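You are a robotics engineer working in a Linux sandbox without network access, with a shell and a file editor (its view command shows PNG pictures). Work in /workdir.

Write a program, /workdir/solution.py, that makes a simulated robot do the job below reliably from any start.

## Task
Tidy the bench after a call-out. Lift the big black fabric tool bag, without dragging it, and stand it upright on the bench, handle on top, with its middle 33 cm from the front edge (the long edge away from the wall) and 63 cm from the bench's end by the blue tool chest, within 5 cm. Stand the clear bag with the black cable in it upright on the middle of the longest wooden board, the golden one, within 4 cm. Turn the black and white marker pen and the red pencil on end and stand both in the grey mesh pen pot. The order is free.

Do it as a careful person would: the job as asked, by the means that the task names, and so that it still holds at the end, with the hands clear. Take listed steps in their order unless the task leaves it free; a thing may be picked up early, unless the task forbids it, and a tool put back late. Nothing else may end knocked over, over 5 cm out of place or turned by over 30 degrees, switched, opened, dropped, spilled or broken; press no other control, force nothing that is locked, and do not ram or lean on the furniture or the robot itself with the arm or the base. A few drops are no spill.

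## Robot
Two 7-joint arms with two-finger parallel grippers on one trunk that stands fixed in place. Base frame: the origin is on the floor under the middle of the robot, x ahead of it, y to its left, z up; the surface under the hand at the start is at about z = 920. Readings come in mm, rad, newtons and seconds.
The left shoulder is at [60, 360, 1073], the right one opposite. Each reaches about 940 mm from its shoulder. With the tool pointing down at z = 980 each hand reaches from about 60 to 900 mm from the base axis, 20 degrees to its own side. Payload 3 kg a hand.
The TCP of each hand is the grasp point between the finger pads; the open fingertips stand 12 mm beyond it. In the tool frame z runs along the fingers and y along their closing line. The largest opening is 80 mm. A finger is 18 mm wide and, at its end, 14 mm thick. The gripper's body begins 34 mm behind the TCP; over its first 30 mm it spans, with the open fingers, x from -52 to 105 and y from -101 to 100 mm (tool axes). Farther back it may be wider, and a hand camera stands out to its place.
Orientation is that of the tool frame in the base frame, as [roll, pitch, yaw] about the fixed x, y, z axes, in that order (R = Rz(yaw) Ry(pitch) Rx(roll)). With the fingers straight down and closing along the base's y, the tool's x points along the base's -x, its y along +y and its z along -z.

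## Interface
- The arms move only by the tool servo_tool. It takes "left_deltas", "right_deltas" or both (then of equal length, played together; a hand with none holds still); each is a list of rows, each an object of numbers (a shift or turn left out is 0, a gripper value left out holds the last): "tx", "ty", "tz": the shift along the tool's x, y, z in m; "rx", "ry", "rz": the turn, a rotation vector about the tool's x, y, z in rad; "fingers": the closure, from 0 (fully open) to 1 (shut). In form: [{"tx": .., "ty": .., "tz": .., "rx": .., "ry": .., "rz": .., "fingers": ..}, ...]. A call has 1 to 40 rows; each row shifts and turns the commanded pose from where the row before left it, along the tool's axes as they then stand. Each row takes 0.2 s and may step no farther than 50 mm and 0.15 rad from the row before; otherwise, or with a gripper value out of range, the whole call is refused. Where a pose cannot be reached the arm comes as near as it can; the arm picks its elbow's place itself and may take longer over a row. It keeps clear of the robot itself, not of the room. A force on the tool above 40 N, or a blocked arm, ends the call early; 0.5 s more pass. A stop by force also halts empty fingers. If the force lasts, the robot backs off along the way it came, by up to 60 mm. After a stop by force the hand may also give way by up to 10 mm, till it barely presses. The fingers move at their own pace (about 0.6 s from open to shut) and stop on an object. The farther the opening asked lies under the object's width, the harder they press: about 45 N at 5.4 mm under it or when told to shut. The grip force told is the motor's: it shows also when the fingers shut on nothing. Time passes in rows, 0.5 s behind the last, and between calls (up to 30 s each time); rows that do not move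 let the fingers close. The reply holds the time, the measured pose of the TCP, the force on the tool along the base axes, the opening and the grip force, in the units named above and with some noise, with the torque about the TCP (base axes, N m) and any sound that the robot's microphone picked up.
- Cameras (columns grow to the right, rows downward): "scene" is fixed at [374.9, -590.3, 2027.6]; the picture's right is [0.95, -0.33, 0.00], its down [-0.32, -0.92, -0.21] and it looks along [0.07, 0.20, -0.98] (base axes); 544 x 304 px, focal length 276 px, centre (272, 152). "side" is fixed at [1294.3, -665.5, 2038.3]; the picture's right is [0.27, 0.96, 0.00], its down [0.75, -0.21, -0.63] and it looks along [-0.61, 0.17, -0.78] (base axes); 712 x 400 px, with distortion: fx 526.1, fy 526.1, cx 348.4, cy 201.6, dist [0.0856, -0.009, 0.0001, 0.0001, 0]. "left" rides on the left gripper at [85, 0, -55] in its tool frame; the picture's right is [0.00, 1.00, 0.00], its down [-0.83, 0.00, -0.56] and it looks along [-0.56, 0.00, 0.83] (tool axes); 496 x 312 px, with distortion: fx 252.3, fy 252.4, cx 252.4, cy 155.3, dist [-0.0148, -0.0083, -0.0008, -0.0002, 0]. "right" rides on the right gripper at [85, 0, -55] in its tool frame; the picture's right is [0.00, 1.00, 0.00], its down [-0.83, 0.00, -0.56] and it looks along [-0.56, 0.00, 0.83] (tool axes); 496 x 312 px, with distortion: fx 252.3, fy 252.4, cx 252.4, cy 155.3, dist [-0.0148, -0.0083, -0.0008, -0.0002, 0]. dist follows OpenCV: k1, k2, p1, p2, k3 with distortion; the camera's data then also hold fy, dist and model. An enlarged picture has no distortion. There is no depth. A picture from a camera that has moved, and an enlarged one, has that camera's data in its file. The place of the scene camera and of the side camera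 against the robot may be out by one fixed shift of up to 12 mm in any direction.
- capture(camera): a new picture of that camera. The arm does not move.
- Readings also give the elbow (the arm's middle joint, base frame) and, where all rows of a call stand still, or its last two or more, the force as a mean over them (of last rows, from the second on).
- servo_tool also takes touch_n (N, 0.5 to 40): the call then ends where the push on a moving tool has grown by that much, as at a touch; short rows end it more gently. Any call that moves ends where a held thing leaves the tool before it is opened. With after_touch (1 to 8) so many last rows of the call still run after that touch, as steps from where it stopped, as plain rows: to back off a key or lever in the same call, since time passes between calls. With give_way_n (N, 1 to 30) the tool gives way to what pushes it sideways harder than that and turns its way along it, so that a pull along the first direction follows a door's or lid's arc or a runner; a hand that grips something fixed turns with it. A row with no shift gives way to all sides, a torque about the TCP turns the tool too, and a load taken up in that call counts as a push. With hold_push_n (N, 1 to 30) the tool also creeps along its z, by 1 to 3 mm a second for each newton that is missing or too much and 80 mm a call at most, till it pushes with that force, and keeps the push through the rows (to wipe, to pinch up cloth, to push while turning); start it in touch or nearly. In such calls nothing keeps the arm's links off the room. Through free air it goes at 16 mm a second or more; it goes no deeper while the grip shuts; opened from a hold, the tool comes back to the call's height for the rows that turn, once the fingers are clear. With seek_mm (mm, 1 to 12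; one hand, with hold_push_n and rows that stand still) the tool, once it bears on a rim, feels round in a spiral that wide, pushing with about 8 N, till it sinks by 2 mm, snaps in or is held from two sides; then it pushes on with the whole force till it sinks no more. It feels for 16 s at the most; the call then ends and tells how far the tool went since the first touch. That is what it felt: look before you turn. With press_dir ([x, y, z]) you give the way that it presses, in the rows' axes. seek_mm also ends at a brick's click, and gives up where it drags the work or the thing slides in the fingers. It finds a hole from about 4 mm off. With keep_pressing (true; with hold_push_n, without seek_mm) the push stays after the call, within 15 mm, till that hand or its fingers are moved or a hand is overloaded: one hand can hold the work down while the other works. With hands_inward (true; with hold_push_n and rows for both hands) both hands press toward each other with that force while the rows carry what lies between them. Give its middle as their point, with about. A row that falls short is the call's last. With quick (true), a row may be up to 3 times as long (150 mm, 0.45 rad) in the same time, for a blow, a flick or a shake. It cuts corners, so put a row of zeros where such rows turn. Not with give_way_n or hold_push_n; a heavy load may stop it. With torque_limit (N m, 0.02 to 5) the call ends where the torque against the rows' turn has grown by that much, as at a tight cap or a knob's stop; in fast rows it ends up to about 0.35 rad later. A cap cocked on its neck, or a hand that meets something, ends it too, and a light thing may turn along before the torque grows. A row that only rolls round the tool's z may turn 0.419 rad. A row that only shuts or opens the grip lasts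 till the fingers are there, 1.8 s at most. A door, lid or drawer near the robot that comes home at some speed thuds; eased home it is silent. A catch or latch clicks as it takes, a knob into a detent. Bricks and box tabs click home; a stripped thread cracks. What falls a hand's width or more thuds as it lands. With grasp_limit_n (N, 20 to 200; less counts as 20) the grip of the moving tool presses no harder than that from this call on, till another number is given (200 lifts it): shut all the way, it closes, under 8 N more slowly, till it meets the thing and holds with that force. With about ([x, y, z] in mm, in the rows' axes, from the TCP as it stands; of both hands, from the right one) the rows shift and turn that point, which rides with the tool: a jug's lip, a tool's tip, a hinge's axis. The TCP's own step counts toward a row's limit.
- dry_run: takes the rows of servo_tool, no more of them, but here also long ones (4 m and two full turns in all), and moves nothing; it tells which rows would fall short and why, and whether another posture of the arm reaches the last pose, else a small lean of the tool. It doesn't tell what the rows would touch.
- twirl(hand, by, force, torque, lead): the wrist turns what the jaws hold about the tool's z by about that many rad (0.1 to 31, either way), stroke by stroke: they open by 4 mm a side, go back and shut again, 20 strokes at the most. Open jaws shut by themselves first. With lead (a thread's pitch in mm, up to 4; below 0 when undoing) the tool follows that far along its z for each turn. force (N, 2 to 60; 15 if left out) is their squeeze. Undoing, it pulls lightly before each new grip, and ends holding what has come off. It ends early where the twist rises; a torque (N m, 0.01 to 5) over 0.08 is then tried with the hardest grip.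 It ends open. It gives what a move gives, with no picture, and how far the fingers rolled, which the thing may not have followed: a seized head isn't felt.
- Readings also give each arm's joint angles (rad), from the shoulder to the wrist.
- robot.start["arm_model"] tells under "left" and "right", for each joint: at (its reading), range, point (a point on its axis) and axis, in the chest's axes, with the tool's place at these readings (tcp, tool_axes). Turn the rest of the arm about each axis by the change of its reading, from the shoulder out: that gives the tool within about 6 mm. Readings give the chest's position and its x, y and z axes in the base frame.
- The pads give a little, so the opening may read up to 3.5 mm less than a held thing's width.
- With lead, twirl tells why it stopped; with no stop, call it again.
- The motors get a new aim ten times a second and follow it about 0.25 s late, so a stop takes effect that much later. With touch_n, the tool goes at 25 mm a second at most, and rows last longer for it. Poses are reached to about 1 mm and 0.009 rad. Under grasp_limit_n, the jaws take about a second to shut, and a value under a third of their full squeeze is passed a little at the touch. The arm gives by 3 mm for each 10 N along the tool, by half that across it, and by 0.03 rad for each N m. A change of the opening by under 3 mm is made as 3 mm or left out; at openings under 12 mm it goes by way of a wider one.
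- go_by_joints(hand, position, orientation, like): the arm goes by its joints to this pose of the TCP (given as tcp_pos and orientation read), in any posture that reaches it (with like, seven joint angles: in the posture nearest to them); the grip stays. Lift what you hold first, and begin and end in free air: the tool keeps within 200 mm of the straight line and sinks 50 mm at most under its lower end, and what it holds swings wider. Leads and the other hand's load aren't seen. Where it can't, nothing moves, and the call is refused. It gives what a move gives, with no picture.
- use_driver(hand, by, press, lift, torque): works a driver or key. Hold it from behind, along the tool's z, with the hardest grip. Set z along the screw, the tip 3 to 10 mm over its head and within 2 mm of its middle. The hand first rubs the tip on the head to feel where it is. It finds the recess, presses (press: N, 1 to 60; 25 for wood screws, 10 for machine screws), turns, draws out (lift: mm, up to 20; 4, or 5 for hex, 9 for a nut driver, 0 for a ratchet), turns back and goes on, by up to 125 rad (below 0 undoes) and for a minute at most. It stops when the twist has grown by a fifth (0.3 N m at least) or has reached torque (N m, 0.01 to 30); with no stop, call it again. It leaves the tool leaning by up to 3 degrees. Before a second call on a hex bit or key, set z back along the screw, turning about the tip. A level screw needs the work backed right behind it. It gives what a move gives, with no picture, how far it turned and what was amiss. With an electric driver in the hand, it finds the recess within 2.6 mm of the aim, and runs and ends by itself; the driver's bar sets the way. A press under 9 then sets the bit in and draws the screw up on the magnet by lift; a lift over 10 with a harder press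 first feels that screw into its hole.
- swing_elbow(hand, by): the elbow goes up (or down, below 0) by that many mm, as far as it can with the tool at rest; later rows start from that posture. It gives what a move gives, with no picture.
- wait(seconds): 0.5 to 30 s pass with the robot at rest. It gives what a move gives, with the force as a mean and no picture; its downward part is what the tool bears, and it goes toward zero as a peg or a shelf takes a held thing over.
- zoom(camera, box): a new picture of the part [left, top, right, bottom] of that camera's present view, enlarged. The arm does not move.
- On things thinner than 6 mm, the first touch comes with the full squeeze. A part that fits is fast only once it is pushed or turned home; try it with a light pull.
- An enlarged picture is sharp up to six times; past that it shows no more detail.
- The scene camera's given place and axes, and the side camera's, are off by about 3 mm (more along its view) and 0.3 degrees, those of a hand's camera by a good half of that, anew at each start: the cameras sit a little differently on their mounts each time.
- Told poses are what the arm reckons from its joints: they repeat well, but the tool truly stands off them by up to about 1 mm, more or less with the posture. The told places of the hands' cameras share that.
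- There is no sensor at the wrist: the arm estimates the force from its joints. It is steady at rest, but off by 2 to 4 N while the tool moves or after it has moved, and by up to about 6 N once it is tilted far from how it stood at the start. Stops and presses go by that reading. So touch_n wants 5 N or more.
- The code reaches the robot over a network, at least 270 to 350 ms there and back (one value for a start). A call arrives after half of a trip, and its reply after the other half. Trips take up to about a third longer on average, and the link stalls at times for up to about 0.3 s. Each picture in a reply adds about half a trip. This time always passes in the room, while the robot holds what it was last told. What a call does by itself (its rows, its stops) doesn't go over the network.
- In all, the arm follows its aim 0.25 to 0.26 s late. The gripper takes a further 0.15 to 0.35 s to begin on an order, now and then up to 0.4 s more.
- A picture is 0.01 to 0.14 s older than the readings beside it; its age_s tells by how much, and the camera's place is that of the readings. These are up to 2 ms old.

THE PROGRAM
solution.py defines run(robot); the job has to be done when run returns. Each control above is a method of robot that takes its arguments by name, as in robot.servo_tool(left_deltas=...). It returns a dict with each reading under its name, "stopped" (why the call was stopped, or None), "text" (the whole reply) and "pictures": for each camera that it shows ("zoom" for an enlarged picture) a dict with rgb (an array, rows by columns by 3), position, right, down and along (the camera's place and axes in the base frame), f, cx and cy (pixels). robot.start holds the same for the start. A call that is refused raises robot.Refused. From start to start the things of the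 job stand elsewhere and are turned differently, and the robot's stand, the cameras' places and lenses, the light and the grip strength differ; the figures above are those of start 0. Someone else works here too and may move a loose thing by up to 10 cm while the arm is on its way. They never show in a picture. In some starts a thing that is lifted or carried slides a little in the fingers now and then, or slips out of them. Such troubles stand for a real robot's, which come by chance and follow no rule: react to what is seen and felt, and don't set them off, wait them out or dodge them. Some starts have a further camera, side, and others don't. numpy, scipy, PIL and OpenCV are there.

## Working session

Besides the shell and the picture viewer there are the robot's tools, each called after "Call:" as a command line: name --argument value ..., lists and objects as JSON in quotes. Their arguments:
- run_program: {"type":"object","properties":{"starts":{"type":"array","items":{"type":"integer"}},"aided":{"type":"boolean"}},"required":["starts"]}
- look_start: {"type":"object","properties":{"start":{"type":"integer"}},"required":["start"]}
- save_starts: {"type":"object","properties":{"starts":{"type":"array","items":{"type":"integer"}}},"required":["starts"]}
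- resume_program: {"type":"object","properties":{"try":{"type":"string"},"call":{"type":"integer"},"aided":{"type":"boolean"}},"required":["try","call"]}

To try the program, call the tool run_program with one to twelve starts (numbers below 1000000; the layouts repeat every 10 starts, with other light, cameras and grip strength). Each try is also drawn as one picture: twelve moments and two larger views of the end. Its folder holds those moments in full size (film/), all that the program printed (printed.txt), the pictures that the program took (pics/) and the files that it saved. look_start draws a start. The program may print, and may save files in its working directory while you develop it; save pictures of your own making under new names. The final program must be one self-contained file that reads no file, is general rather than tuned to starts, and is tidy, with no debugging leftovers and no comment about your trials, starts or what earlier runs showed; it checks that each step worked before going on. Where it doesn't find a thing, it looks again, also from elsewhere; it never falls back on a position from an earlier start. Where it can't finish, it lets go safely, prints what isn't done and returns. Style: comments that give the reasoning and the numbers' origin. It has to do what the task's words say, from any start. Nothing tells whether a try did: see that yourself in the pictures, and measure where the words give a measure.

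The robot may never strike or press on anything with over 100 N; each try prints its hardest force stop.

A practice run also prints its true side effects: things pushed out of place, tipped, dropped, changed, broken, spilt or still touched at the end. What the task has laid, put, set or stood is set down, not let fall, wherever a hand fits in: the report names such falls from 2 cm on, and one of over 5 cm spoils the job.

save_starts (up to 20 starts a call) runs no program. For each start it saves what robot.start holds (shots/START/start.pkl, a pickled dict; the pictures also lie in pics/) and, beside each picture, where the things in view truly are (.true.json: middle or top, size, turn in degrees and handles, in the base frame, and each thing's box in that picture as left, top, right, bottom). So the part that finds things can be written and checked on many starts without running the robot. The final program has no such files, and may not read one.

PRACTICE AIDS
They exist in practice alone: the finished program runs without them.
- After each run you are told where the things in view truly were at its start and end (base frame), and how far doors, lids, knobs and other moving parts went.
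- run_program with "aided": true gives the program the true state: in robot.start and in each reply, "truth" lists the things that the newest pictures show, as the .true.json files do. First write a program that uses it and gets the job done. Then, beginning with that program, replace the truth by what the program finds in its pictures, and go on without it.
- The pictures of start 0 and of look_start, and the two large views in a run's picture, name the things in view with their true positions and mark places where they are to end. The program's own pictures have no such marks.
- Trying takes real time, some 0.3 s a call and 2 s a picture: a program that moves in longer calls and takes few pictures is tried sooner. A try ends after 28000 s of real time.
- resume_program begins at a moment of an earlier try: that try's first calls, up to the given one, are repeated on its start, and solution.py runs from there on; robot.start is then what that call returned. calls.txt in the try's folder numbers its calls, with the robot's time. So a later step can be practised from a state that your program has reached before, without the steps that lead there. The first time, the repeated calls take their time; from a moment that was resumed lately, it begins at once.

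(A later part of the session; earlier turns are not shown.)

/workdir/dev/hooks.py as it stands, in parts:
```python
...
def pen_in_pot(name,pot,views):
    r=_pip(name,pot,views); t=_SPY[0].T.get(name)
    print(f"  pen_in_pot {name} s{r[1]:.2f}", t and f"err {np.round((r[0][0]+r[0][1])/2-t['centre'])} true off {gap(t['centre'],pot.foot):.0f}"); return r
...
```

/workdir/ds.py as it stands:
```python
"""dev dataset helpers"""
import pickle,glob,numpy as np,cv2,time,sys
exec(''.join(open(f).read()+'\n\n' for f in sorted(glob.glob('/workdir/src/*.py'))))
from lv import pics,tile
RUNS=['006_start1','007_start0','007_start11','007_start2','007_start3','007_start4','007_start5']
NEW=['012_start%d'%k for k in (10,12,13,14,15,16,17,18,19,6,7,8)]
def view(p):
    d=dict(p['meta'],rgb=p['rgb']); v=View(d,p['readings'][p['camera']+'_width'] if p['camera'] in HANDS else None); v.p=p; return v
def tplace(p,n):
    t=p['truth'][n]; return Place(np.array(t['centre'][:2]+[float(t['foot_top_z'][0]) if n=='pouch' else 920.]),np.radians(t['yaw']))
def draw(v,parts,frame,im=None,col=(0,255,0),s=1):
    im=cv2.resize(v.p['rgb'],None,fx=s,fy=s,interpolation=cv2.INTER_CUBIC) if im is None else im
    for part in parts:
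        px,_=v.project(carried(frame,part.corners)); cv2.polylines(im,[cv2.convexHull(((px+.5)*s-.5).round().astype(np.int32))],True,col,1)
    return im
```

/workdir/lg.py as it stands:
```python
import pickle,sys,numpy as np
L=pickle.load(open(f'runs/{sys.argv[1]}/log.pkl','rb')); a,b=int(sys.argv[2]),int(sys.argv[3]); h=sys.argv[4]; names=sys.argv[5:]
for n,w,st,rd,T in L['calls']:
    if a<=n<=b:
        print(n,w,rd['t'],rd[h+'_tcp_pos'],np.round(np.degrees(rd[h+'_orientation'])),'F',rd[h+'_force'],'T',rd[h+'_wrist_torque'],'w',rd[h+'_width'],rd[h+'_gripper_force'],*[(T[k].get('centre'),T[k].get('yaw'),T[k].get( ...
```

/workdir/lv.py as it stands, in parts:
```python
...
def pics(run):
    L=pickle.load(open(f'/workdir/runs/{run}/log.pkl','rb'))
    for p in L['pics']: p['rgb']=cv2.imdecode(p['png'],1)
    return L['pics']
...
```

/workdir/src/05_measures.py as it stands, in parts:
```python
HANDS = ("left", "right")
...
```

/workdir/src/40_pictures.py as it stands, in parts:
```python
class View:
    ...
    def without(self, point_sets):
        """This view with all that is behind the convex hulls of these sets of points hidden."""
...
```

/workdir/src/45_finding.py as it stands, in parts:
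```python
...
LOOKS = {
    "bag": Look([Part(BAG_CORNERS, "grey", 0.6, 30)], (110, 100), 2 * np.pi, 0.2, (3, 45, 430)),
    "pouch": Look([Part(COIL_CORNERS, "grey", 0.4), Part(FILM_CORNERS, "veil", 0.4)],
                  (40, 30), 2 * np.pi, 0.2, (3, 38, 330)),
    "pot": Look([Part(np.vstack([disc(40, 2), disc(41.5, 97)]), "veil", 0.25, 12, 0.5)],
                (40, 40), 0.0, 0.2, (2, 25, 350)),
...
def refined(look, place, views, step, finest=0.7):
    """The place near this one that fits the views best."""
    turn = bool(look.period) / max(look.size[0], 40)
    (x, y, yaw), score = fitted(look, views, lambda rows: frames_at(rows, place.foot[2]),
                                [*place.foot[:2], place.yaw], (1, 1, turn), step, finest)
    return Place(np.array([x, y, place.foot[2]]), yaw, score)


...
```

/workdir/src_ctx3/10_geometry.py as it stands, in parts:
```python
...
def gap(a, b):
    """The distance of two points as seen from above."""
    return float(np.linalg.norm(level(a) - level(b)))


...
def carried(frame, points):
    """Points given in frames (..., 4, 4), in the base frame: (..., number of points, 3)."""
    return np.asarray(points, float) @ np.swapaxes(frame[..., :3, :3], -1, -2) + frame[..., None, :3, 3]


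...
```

Call:
run_program --starts '[1,4]' --aided true

```text
start 1: the program ran to its end; ended at 471 s after 218 calls; force stops 0; side effects: none; picture: runs/013_start1/film.png
truly, at the start (base frame, mm): packed tool bag middle [496.0, 348.0, 1042.0], turned -93.0 degrees; bench wing top top [720.0, 480.0, 920.0], turned -90.0 degrees; bagged cable middle [621.0, 71.0, 1020.0], turned -178.0 degrees; oak sign board middle [790.0, 170.0, 929.0], turned -90.0 degrees; marker pen middle [405.0, -65.0, 929.0], turned -10.0 degrees; pen pot middle [443.0, 98.0, 969.0], turned -4.0 degrees; pencil middle [301.0, 418.0, 924.0], turned 72.0 degrees
truly, at the end (base frame, mm): packed tool bag middle [549.0, 467.0, 1042.0], turned -90.0 degrees; bench wing top top [720.0, 480.0, 920.0], turned -90.0 degrees; bagged cable middle [790.0, 165.0, 1038.0], turned -178.0 degrees; oak sign board middle [790.0, 170.0, 929.0], turned -90.0 degrees; marker pen middle [459.0, 105.0, 990.0], turned 18.0 degrees; pen pot middle [443.0, 98.0, 969.0], turned -4.0 degrees; pencil middle [301.0, 418.0, 924.0], turned 70.0 degrees
truly, parts that move: spray bottle trigger turns from 0 (shut) to 20 (open) degrees: -0 at the start, -0 to -0 on the way, -0 at the end
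[7,1,-1° s0.72]
  c165 take pencil right w=6.1 F=25.1
  c169 begin pencil right merit 0.81 t=357
  pen in hand [-12.5          0.31156585] 0.698756773414515 0.6818656263785233
  c171 glance pot [-0,3,0° s0.67]
  c174 glance pot [-170,-41,0° s0.35]
  c177 begin pencil right merit 0.81 t=375
  pen in hand [-13.           0.16906585] 0.6895264501828168 0.6804674469000778
  c179 glance pot [-0,3,0° s0.67]
  c182 glance pot [none]
  c185 begin pencil right merit 0.81 t=393
  pen in hand [-22.          0.5331317] 0.7944423049803786 0.7182259855540842
  c187 glance pot [0,3,0° s0.67]
  c190 glance pot [-124,158,0° s0.25]
  c193 begin pencil right merit 0.81 t=411
  pen in hand [-24.           0.56586524] 0.7995352400717758 0.7159392520099956
  c195 glance pot [-0,3,0° s0.67]
  c198 glance pot [none]
Trouble: the pencil does not go into the pot
  c213 examine pot guess[-0,3,0° s0.67] -> ok [1,0,0° s0.84] n=2
  pen_in_pot marker s0.19 err [-11.  10.  -4.] true off 17
  ! posture differs [ 0.33 -0.06 -0.04  1.49 -0.26  1.68 -1.03] [0.18, -0.065, 0.11, 1.492, -0.251, 1.681, -1.03]
  c218 examine pencil guess[7,1,1° s0.72] -> ok [8,-3,0° s0.74] n=1
Traceback (most recent call last):
  File "solution.py", line 1663, in run
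    try: _run(spy)
         ~~~~^^^^^
  File "solution.py", line 1570, in run
    Job(robot).run()
    ~~~~~~~~~~~~~~^^
  File "solution.py", line 1563, in run
    self.step(name)
    ~~~~~~~~~^^^^^^
  File "solution.py", line 1549, in step
    self.attempt({"bag": self.move_bag, "pouch": self.move_pouch}.get(name, lambda: self.pot_pen(name)))
    ~~~~~~~~~~~~^^^^^^^^^^^^^^^^^^^^^^^^^^^^^^^^^^^^^^^^^^^^^^^^^^^^^^^^^^^^^^^^^^^^^^^^^^^^^^^^^^^^^^^^
  File "solution.py", line 1534, in attempt
    action(*arguments)
    ~~~~~~^^^^^^^^^^^^
  File "solution.py", line 1549, in <lambda>
    self.attempt({"bag": self.move_bag, "pouch": self.move_pouch}.get(name, lambda: self.pot_pen(name)))
                                                                                    ~~~~~~~~~~~~^^^^^^
  File "solution.py", line 1458, in pot_pen
    plan = self.begin(pen_plans(body, layout, name), name)
                      ~~~~~~~~~^^^^^^^^^^^^^^^^^^^^
  File "solution.py", line 1126, in pen_plans
    lying = layout.places[name]
            ~~~~~~~~~~~~~^^^^^^
KeyError: 'marker'

END bag off 21 tilt 0 | pouch off 5 tilt 0 [938.0, 1138.0] | marker off 17 tilt 71 z [923.0, 1057.0] | pencil off 350 tilt 18 z [919.0, 929.0] | calls 218 pics 61 t 470.2 real 385

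start 4: the program ran to its end; ended at 1218 s after 539 calls; force stops 0; side effects: cable bag tipped; cable bag was dropped, not set down; bagged cable was let fall 5 cm into its place; picture: runs/013_start4/film.png
truly, at the start (base frame, mm): packed tool bag middle [626.0, 311.0, 1042.0], turned -86.0 degrees; bench wing top top [820.0, 480.0, 920.0], turned -90.0 degrees; bagged cable middle [549.0, -110.0, 1020.0], turned -3.0 degrees; oak sign board middle [806.0, 55.0, 929.0], turned -6.0 degrees; marker pen middle [386.0, -67.0, 929.0], turned -78.0 degrees; pen pot middle [456.0, 67.0, 969.0], turned -107.0 degrees; pencil middle [390.0, 238.0, 924.0], turned -124.0 degrees
truly, at the end (base frame, mm): packed tool bag middle [649.0, 468.0, 1042.0], turned -90.0 degrees; bench wing top top [820.0, 480.0, 920.0], turned -90.0 degrees; bagged cable middle [655.0, -159.0, 962.0], turned 0.0 degrees; oak sign board middle [806.0, 55.0, 929.0], turned -6.0 degrees; marker pen middle [458.0, 51.0, 990.0], turned -77.0 degrees; pen pot middle [456.0, 67.0, 969.0], turned -107.0 degrees; pencil middle [470.0, 56.0, 995.0], turned 120.0 degrees
truly, parts that move: spray bottle trigger turns from 0 (shut) to 20 (open) degrees: -0 at the start, -0 to -0 on the way, -0 at the end; letter c key slides from 0 (shut) to 2 (open) mm: -0 at the start, -0 to -0 on the way, -0 at the end; escape key slides from 0 (shut) to 2 (open) mm: -0 at the start, -0 to -0 on the way, -0 at the end; letter f key slides from 0 (shut) to 2 (open) mm: -0 at the start, -0 to -0 on the way, -0 at the end; left arrow key slides from 0 (shut) to 2 (open) mm: -0 at the start, -0 to -0 on the way, -0 at the end; laptop lid turns from 0 (shut) to 135 (open) degrees: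 115.1 at the start, 115.1 to 115.1 on the way, 115.1 at the end; letter p key slides from 0 (shut) to 2 (open) mm: -0 at the start, -0 to -0 on the way, -0 at the end; down arrow key slides from 0 (shut) to 2 (open) mm: -0 at the start, -0 to -0 on the way, -0 at the end
 s0.66]
  c282 glance pot [0,5,0° s0.41]
  ~ call 283 marker in hand [ 89. -23.  66.] -> [ 74. -23.  56.] w 5.7
  ~ call 284 marker in hand [ 74. -23.  56.] -> [ 60. -23.  47.] w 5.7
  ~ call 285 servo_tool: pencil moved [ -3. -15. -14.] to [470.0, 56.0, 995.0] yaw 135.0->120.0 tilt 78 hand dist 72 t=638.4
  c294 examine pot guess[0,-1,0° s0.66] -> ok [-0,-0,0° s0.78] n=2
  pen_in_pot marker s0.38 err [-6. -2. -2.] true off 17
  pen_in_pot pencil s0.73 err [-1.  4.  1.] true off 18
Trouble: no way to handle the pouch was found
  c299 examine board guess[0,0,0° s0.65] -> ok [-1,-0,1° s0.70] n=2
  c314 examine pouch guess[312,-156,99° s0.24] -> NO [308,-175,-104° s0.20] n=0
  c318 examine pouch guess[312,-156,99° s0.24] -> NO [312,-240,102° s0.19] n=0
  ! posture differs [-0.63 -0.06 -0.21  1.43 -0.08  1.7  -0.7 ] [-0.782, -0.058, -0.066, 1.433, -0.07, 1.695, -0.702]
  c335 survey
  c344 examine pouch guess[152,1072,-6° s0.20] -> NO [145,1076,111° s0.16] n=0
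  c354 examine pouch guess[109,1066,-24° s0.19] -> NO [133,1073,97° s0.19] n=0
  c365 examine pouch guess[-36,-39,97° s0.19] -> NO [-39,-47,94° s0.15] n=0
  c389 sweep
  c399 examine pouch guess[130,1071,-26° s0.31] -> NO [139,1075,105° s0.19] n=0
  c409 examine pouch guess[-0,60,-3° s0.16] -> NO [-2,62,-29° s0.17] n=0
  c415 examine pouch guess[315,-28,5° s0.15] -> ok [312,-155,100° s0.24] n=2
Trouble: no way to handle the pouch was found
  c423 examine board guess[-1,-0,1° s0.70] -> ok [2,1,1° s0.66] n=2
  c434 examine pouch guess[312,-155,100° s0.24] -> NO [308,-174,-105° s0.20] n=0
  c438 examine pouch guess[312,-155,100° s0.24] -> NO [316,-293,101° s0.19] n=0
  ! posture differs [-0.63 -0.06 -0.21  1.43 -0.08  1.7  -0.69] [-0.791, -0.052, -0.059, 1.428, -0.072, 1.7, -0.703]
  c455 survey
  c464 examine pouch guess[109,1065,-24° s0.20] -> NO [133,1072,99° s0.19] n=0
  c474 examine pouch guess[109,1065,-24° s0.20] -> NO [133,1073,103° s0.19] n=0
  c485 examine pouch guess[-35,-41,97° s0.19] -> NO [-39,-47,93° s0.15] n=0
  c509 sweep
  c519 examine pouch guess[129,1073,-17° s0.31] -> NO [140,1076,105° s0.19] n=0
  c529 examine pouch guess[1,60,-5° s0.16] -> NO [-0,65,-35° s0.17] n=0
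  c535 examine pouch guess[313,-43,-115° s0.15] -> ok [311,-155,103° s0.25] n=2
Not done: ['pouch']
END bag off 20 tilt 0 | pouch off 262 tilt 90 [920.0, 1004.0] | marker off 16 tilt 69 z [923.0, 1056.0] | pencil off 18 tilt 78 z [922.0, 1068.0] | calls 539 pics 166 t 1217.9 real 907
```

```bash
cd /workdir && grep -v "posture differs" runs/013_start4/printed.txt | head -60 | cut -c1-170; echo; grep -v "posture differs" runs/013_start1/printed.txt | head -36 | cut -c1-170
```

```text
  c16 survey
  c20 bench goal error 1
  c29 examine bag guess[0,1,-0° s0.36] -> ok [1,-0,-0° s0.39] n=3
  c37 examine pouch guess[1,-1,1° s0.42] -> ok [0,-2,0° s0.43] n=3
  c42 examine pot guess[0,1,0° s0.78] -> ok [0,0,0° s0.85] n=2
  pen_in_pot marker s0.07 err [ 53. 140.  56.] true off 151
  pen_in_pot pencil s0.02 err [  89. -186.   85.] true off 184
  c49 examine board guess[2,1,1° s0.56] -> ok [0,0,1° s0.65] n=2
  c51 examine marker guess[-0,2,0° s0.48] -> ok [-1,1,3° s0.46] n=1
  c53 examine pencil guess[6,1,0° s0.72] -> ok [5,-0,0° s0.63] n=1
  c55 begin bag left merit 0.98 t=128
  c57 glance bag [-1,-2,-1° s0.34]
  c60 take bag's handle left w=12.2 F=33.1
  c90 examine bag guess[3,0,0° s1.00] -> ok [0,-0,0° s0.40] n=3
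  c92 begin pouch left merit 0.86 t=208
  c93 glance pouch [-1,-2,-3° s0.39]
  c95 glance pouch [1,-1,0° s0.36]
  c97 take pouch left w=64.2 F=18.4
  ~ call 104 servo_tool: pouch moved [ 36.  27. -11.] to [800.0, 56.0, 1038.0] yaw -3.0->-3.0 tilt 0 hand dist 106 t=233.7
  ! call 104 servo_tool stopped: stopped in row 6 (left hand): the held thing left the tool; the commanded pose is now the measured one
  ~ call 105 servo_tool: pouch moved [-143. -214.  -74.] to [657.0, -158.0, 964.0] yaw -3.0->-1.0 tilt 90 hand dist 206 t=240.0
  ! call 105 servo_tool stopped: stopped in row 26 (left hand): the held thing left the tool; the commanded pose is now the measured one
Trouble: stopped in row 6 (left hand): the held thing left the tool; the commanded pose is now the measured one
  c116 examine board guess[0,0,1° s0.65] -> ok [0,0,0° s0.65] n=2
  c123 examine pouch guess[-102,50,-3° s1.00] -> NO [-7,63,-100° s0.18] n=0
  c131 examine pouch guess[-102,50,-3° s1.00] -> NO [-6,64,-99° s0.18] n=0
  c146 survey
  c155 examine pouch guess[152,1072,-7° s0.20] -> NO [147,1078,134° s0.16] n=0
  c166 examine pouch guess[108,1064,-26° s0.20] -> NO [133,1074,103° s0.19] n=0
  c177 examine pouch guess[-36,-42,95° s0.19] -> NO [-38,-48,94° s0.15] n=0
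  c201 sweep
  c211 examine pouch guess[130,1074,-16° s0.31] -> NO [139,1076,104° s0.19] n=0
  c221 examine pouch guess[0,64,-26° s0.18] -> NO [-1,65,-34° s0.17] n=0
  c227 examine pouch guess[314,-29,6° s0.15] -> ok [312,-156,99° s0.24] n=2
  c235 begin marker left merit 0.97 t=520
  c237 glance marker [-1,2,3° s0.53]
  c239 glance marker [-1,2,2° s0.57]
  c241 take marker left w=19.4 F=33.0
  c244 begin marker left merit 0.98 t=547
  pen in hand [36.         1.3362634] 0.19622713238718098 0.04527548375691881
  c246 glance pot [-0,-0,0° s0.70]
  c249 glance pot [1,-1,0° s0.58]
  ~ call 252 servo_tool: marker moved [  2. -13.  -2.] to [460.0, 52.0, 990.0] yaw -69.0->-75.0 tilt 69 hand dist 50 t=565.1
  c261 examine pot guess[-0,-0,0° s0.70] -> ok [-1,0,0° s0.80] n=2
  pen_in_pot marker s0.32 err [-7.  0. -3.] true off 16
  c267 begin pencil left merit 0.68 t=596
  c269 glance pencil [4,1,0° s0.80]
  c271 glance pencil [3,1,-0° s0.78]
  c273 take pencil left w=5.7 F=33.3
  c277 begin pencil left merit 0.98 t=620
  pen in hand [-26.5         0.6306317] 0.8121610129755464 0.7207700162238757
  c279 glance pot [0,-1,0° s0.66]
  c282 glance pot [0,5,0° s0.41]
  ~ call 283 marker in hand [ 89. -23.  66.] -> [ 74. -23.  56.] w 5.7
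  ~ call 284 marker in hand [ 74. -23.  56.] -> [ 60. -23.  47.] w 5.7
  ~ call 285 servo_tool: pencil moved [ -3. -15. -14.] to [470.0, 56.0, 995.0] yaw 135.0->120.0 tilt 78 hand dist 72 t=638.4
  c294 examine pot guess[0,-1,0° s0.66] -> ok [-0,-0,0° s0.78] n=2
  pen_in_pot marker s0.38 err [-6. -2. -2.] true off 17
  pen_in_pot pencil s0.73 err [-1.  4.  1.] true off 18
Trouble: no way to handle the pouch was found

  c15 survey
  c19 bench goal error 4
  c28 examine bag guess[1,4,-0° s0.41] -> ok [0,3,-1° s0.38] n=3
  c39 examine pouch guess[-2,-1,1° s0.41] -> ok [-1,-1,1° s0.48] n=3
  c43 examine pot guess[3,1,0° s0.72] -> ok [-1,-2,0° s0.84] n=2
  pen_in_pot marker s0.08 err [ 55. 161.  57.] true off 166
  pen_in_pot pencil s0.03 err [ 145. -356.   83.] true off 351
  c48 examine board guess[-2,6,-0° s0.50] -> ok [2,1,-0° s0.62] n=2
  c50 examine marker guess[4,3,-1° s0.46] -> ok [-0,-3,-0° s0.52] n=1
  c52 examine pencil guess[7,-2,1° s0.37] -> ok [4,-3,0° s0.71] n=1
  c54 begin bag left merit 0.98 t=120
  c56 glance bag [3,2,-1° s0.35]
  c59 take bag's handle left w=12.6 F=24.9
  c89 examine bag guess[-1,1,0° s1.00] -> ok [-2,2,-0° s0.38] n=3
  c91 begin pouch left merit 0.94 t=193
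  c92 glance pouch [-3,-2,-0° s0.53]
  c94 glance pouch [-2,-1,1° s0.54]
  c96 take pouch left w=65.3 F=19.2
  c102 glance board [-1,3,-0° s0.45]
  c111 examine board guess[2,1,-0° s0.62] -> ok [-3,1,-0° s0.62] n=2
  c120 examine pouch guess[-2,-3,1° s1.00] -> ok [1,-1,1° s0.47] n=3
  c126 begin marker right merit 0.98 t=262
  c128 glance marker [3,2,-0° s0.64]
  c130 glance marker [3,2,-0° s0.64]
  c132 take marker right w=19.4 F=25.3
  c135 begin marker right merit 0.99 t=287
  pen in hand [-27.5         -0.11656585] 0.4162061324638056 0.11708820338204103
  c137 glance pot [4,2,0° s0.71]
  c140 glance pot [4,1,0° s0.56]
  ~ call 143 servo_tool: marker moved [11.  3. -2.] to [459.0, 105.0, 990.0] yaw 20.0->18.0 tilt 71 hand dist 53 t=303.9
  c152 examine pot guess[4,2,0° s0.71] -> ok [3,1,0° s0.78] n=2
  pen_in_pot marker s0.42 err [-0.  0. -1.] true off 14
  c159 begin pencil right merit 0.60 t=333
  c161 glance pencil [5,-0,-1° s0.72]
  c163 glance pencil [7,1,-1° s0.72]
  c165 take pencil right w=6.1 F=25.1
```

```bash
cd /workdir && python lg.py 013_start4 95 107 left pouch | cut -c1-260; python lg.py 013_start1 94 105 left pouch | cut -c1-260; python lv.py 013_start1,013_start4 4 372 1.0 136 170 174 245 278 282 152 213
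```

```text
95 capture left 213.1 [536.7, -110.9, 1148.4] [-180.   25.  178.] F [0.3, 1.2, 1.0] T [-0.1, 0.07, 0.09] w 79.4 0.1 ([549.0, -110.0, 1020.0], -3.0, 0, [920.0, 1120.0]) 
96 servo_tool 217.4 [551.5, -112.1, 1114.2] [-180.   25.  177.] F [-0.5, 1.6, 0.7] T [-0.03, 0.06, 0.03] w 79.4 0.0 ([549.0, -110.0, 1020.0], -3.0, 0, [920.0, 1120.0]) 
97 servo_tool 219.3 [551.7, -111.9, 1114.6] [-180.   25.  177.] F [-0.2, 0.5, 1.6] T [-0.09, 0.06, 0.24] w 64.2 18.4 ([549.0, -111.0, 1020.0], -3.0, 0, [920.0, 1121.0]) 
98 servo_tool 220.7 [552.4, -111.8, 1142.9] [180.  25. 177.] F [-0.7, 0.4, -2.6] T [-0.03, -0.11, 0.19] w 64.2 18.5 ([550.0, -110.0, 1049.0], -3.0, 1, [948.0, 1150.0]) 
99 servo_tool 222.8 [595.5, -83.8, 1144.1] [180.  25. 177.] F [0.3, 0.6, -1.5] T [-0.1, 0.09, 0.1] w 64.2 19.1 ([593.0, -83.0, 1050.0], -3.0, 1, [949.0, 1151.0]) 
100 servo_tool 224.8 [637.8, -56.5, 1143.1] [180.  25. 177.] F [-0.9, 1.0, -1.5] T [-0.09, -0.08, 0.11] w 64.2 18.3 ([636.0, -55.0, 1049.0], -3.0, 1, [948.0, 1150.0]) 
101 servo_tool 227.3 [680.4, -28.6, 1143.5] [-180.   25.  177.] F [-0.5, 0.4, -2.5] T [-0.1, -0.07, 0.23] w 64.2 18.6 ([678.0, -28.0, 1049.0], -3.0, 1, [949.0, 1150.0]) 
102 servo_tool 229.4 [723.7, -0.7, 1144.1] [180.  25. 177.] F [-0.6, 1.3, -1.9] T [-0.04, 0.02, 0.12] w 64.2 18.4 ([721.0, 1.0, 1050.0], -3.0, 1, [949.0, 1151.0]) 
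103 servo_tool 231.5 [766.6, 27.2, 1143.6] [180.  25. 177.] F [-0.9, -0.1, -1.6] T [-0.04, -0.07, 0.06] w 64.2 18.4 ([764.0, 29.0, 1049.0], -3.0, 1, [949.0, 1150.0]) 
104 servo_tool 233.7 [809.7, 54.6, 1143.9] [180.  25. 177.] F [-0.7, 1.7, -0.5] T [-0.07, -0.2, 0.07] w 58.5 0.2 ([800.0, 56.0, 1038.0], -3.0, 0, [938.0, 1138.0]) STOP
105 servo_tool 240.0 [633.5, -58.6, 1143.2] [180.  25. 177.] F [1.1, 0.1, -0.7] T [0.04, 0.08, 0.15] w 26.2 0.0 ([657.0, -158.0, 964.0], -1.0, 90, [921.0, 1008.0]) STOP
106 servo_tool 248.8 [588.7, -88.1, 1123.0] [180.  25. 177.] F [0.3, 0.3, 0.3] T [-0.01, 0.11, 0.15] w 0.0 25.6 ([655.0, -159.0, 962.0], 0.0, 90, [920.0, 1004.0]) 
107 servo_tool 255.5 [555.7, -110.0, 1108.8] [180.  25. 177.] F [0.7, 0.8, 0.9] T [0.07, 0.16, 0.11] w 0.0 25.7 ([655.0, -159.0, 962.0], 0.0, 90, [920.0, 1004.0]) 
94 capture left 197.6 [617.8, 72.1, 1148.6] [-180.   15. -177.] F [-1.0, 0.5, -0.8] T [-0.12, -0.16, -0.04] w 79.9 0.1 ([621.0, 71.0, 1020.0], -178.0, 0, [920.0, 1120.0]) 
95 servo_tool 201.8 [627.9, 73.5, 1112.0] [-180.   15. -177.] F [-0.1, -0.1, -0.2] T [-0.07, 0.06, 0.06] w 79.9 0.0 ([621.0, 71.0, 1020.0], -178.0, 0, [920.0, 1120.0]) 
96 servo_tool 203.4 [627.9, 73.3, 1112.4] [-180.   15. -177.] F [0.2, -0.8, -0.2] T [-0.02, 0.1, 0.06] w 65.3 19.2 ([621.0, 72.0, 1020.0], -178.0, 1, [920.0, 1121.0]) 
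97 servo_tool 205.0 [627.2, 72.0, 1142.8] [-180.   15. -177.] F [0.7, 0.3, -2.9] T [-0.08, 0.03, -0.05] w 65.3 19.0 ([620.0, 71.0, 1051.0], -178.0, 1, [950.0, 1151.0]) 
98 servo_tool 206.8 [670.2, 96.1, 1143.0] [ 180.   15. -177.] F [1.5, -1.0, -3.3] T [0.09, 0.1, -0.03] w 65.3 19.6 ([663.0, 95.0, 1051.0], -178.0, 1, [950.0, 1151.0]) 
99 servo_tool 208.6 [711.5, 120.1, 1142.2] [ 180.   15. -177.] F [0.2, -0.7, -2.5] T [0.01, -0.05, 0.04] w 65.3 19.6 ([704.0, 119.0, 1050.0], -178.0, 1, [949.0, 1151.0]) 
100 servo_tool 210.4 [754.5, 143.8, 1142.7] [ 180.   15. -177.] F [0.5, -1.9, -2.6] T [0.03, 0.02, 0.17] w 65.3 18.9 ([747.0, 143.0, 1051.0], -178.0, 1, [950.0, 1151.0]) 
101 servo_tool 212.2 [797.1, 167.6, 1142.5] [ 180.   15. -177.] F [1.2, 0.8, -2.9] T [-0.16, 0.09, 0.1] w 65.3 19.1 ([789.0, 167.0, 1050.0], -178.0, 0, [950.0, 1151.0]) 
102 capture left 212.2 [797.1, 167.6, 1142.5] [ 180.   15. -177.] F [1.2, 0.8, -2.9] T [-0.16, 0.09, 0.1] w 65.3 19.1 ([790.0, 168.0, 1050.0], -178.0, 0, [950.0, 1151.0]) 
103 servo_tool 216.1 [797.7, 169.1, 1130.6] [-180.   15. -177.] F [1.2, 0.7, -2.9] T [-0.16, 0.03, -0.09] w 65.3 19.4 ([790.0, 167.0, 1039.0], -178.0, 1, [938.0, 1139.0]) STOP
104 servo_tool 217.4 [797.3, 168.1, 1130.8] [-180.   15. -177.] F [1.5, 0.7, -1.3] T [-0.23, 0.03, -0.04] w 79.9 0.1 ([790.0, 165.0, 1038.0], -178.0, 0, [938.0, 1138.0]) 
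105 servo_tool 219.7 [788.3, 169.1, 1164.3] [-180.   15. -177.] F [0.2, -0.2, -1.0] T [0.05, 0.13, -0.04] w 79.9 0.1 ([790.0, 165.0, 1038.0], -178.0, 0, [938.0, 1138.0]) 
```

View /workdir/v/a.png

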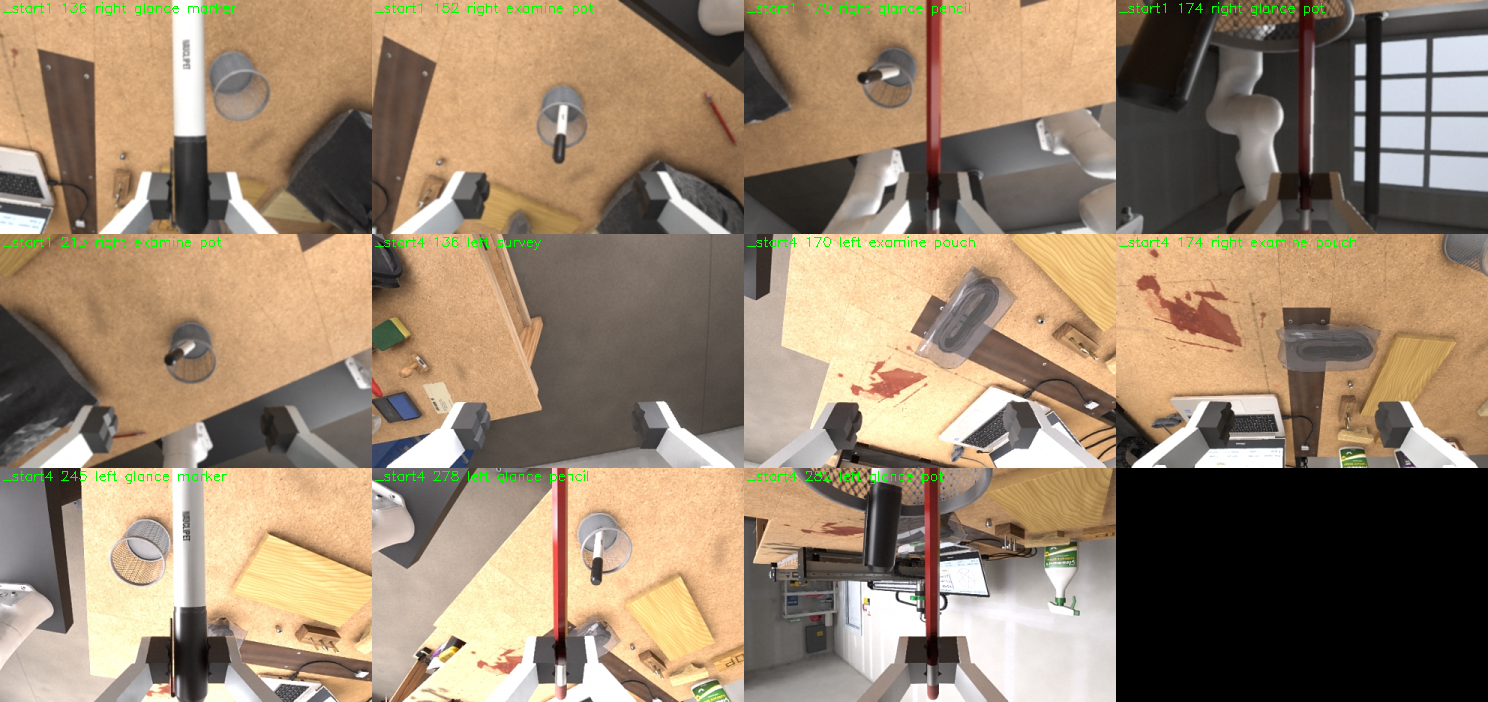

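```bash
cd /workdir && cat > t20.py <<'E'
"""pen_in_pot variants"""
from t13 import *
def hull(n,f): c=LOOKS[n].corners; return carried(f,(c-c.mean(0))*1.15+c.mean(0))
M=LOOKS['marker']; full=list(M.parts)
for run in sys.argv[1:]:
    G=[];prev=None
    for p in pics(run):
        if p['tag'] in('inspect potted','examine pot') and p['camera'] in HANDS:
            if prev is not None and p['call']-prev<9: G[-1].append(p)
            else: G.append([p])
            prev=p['call']
    for g in G:
        p=g[-1]; pot=tplace(p,'pot'); V=[view(q).without([hull(m,tplace(p,m).frame) for m in ('bag','pouch')]) for q in g]; pot=refined(LOOKS['pot'],pot,V,4); o=[run[-7:],p['call'],len(g)]
        for n,parts in (('marker',full),('marker',full[1:]),('pencil',None)):
            if parts: M.parts=parts
            t0=time.time(); (a,b),s=pen_in_pot(n,pot,V); t=p['truth'][n]; inn=gap(t['centre'],pot.foot)<40
            o.append(f"{n[:3]} {'IN ' if inn else 'out'} {s:.2f}"+(f" e{np.linalg.norm((a+b)/2-t['centre']):.0f}" if inn else ''))
        print(*o,f'{time.time()-t0:.1f}s',sep=' | ')
E
python t20.py 006_start1 007_start0 007_start11 007_start3 007_start4 007_start5 013_start1 013_start4
```

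```text
_start1 | 170 | 2 | mar IN  0.38 e2 | mar IN  0.46 e2 | pen out 0.08 | 0.4s
_start1 | 196 | 2 | mar IN  0.28 e19 | mar IN  0.35 e3 | pen IN  0.65 e4 | 0.5s
_start0 | 298 | 2 | mar IN  0.28 e5 | mar IN  0.48 e5 | pen out 0.06 | 0.3s
start11 | 300 | 2 | mar IN  0.44 e3 | mar IN  0.61 e3 | pen out 0.02 | 0.4s
start11 | 332 | 2 | mar IN  0.35 e3 | mar IN  0.50 e3 | pen IN  0.61 e1 | 0.5s
_start3 | 287 | 2 | mar IN  0.30 e14 | mar IN  0.38 e4 | pen out 0.06 | 0.4s
_start3 | 316 | 2 | mar IN  0.30 e6 | mar IN  0.35 e6 | pen IN  0.72 e5 | 0.4s
_start4 | 220 | 2 | mar IN  0.47 e2 | mar IN  0.62 e2 | pen out 0.02 | 0.4s
_start4 | 249 | 2 | mar IN  0.30 e10 | mar IN  0.38 e3 | pen IN  0.81 e1 | 0.4s
_start5 | 229 | 2 | mar IN  0.43 e6 | mar IN  0.58 e5 | pen out 0.04 | 0.6s
_start1 | 43 | 2 | mar out 0.08 | mar out 0.10 | pen out 0.03 | 0.8s
_start1 | 152 | 2 | mar IN  0.42 e1 | mar IN  0.56 e1 | pen out 0.01 | 0.6s
_start1 | 213 | 2 | mar IN  0.19 e7 | mar IN  0.28 e4 | pen out 0.06 | 0.7s
_start4 | 42 | 2 | mar out 0.07 | mar out 0.07 | pen out 0.02 | 0.5s
_start4 | 261 | 2 | mar IN  0.32 e8 | mar IN  0.33 e9 | pen out 0.08 | 0.5s
_start4 | 294 | 2 | mar IN  0.37 e6 | mar IN  0.43 e6 | pen IN  0.73 e2 | 0.4s
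```

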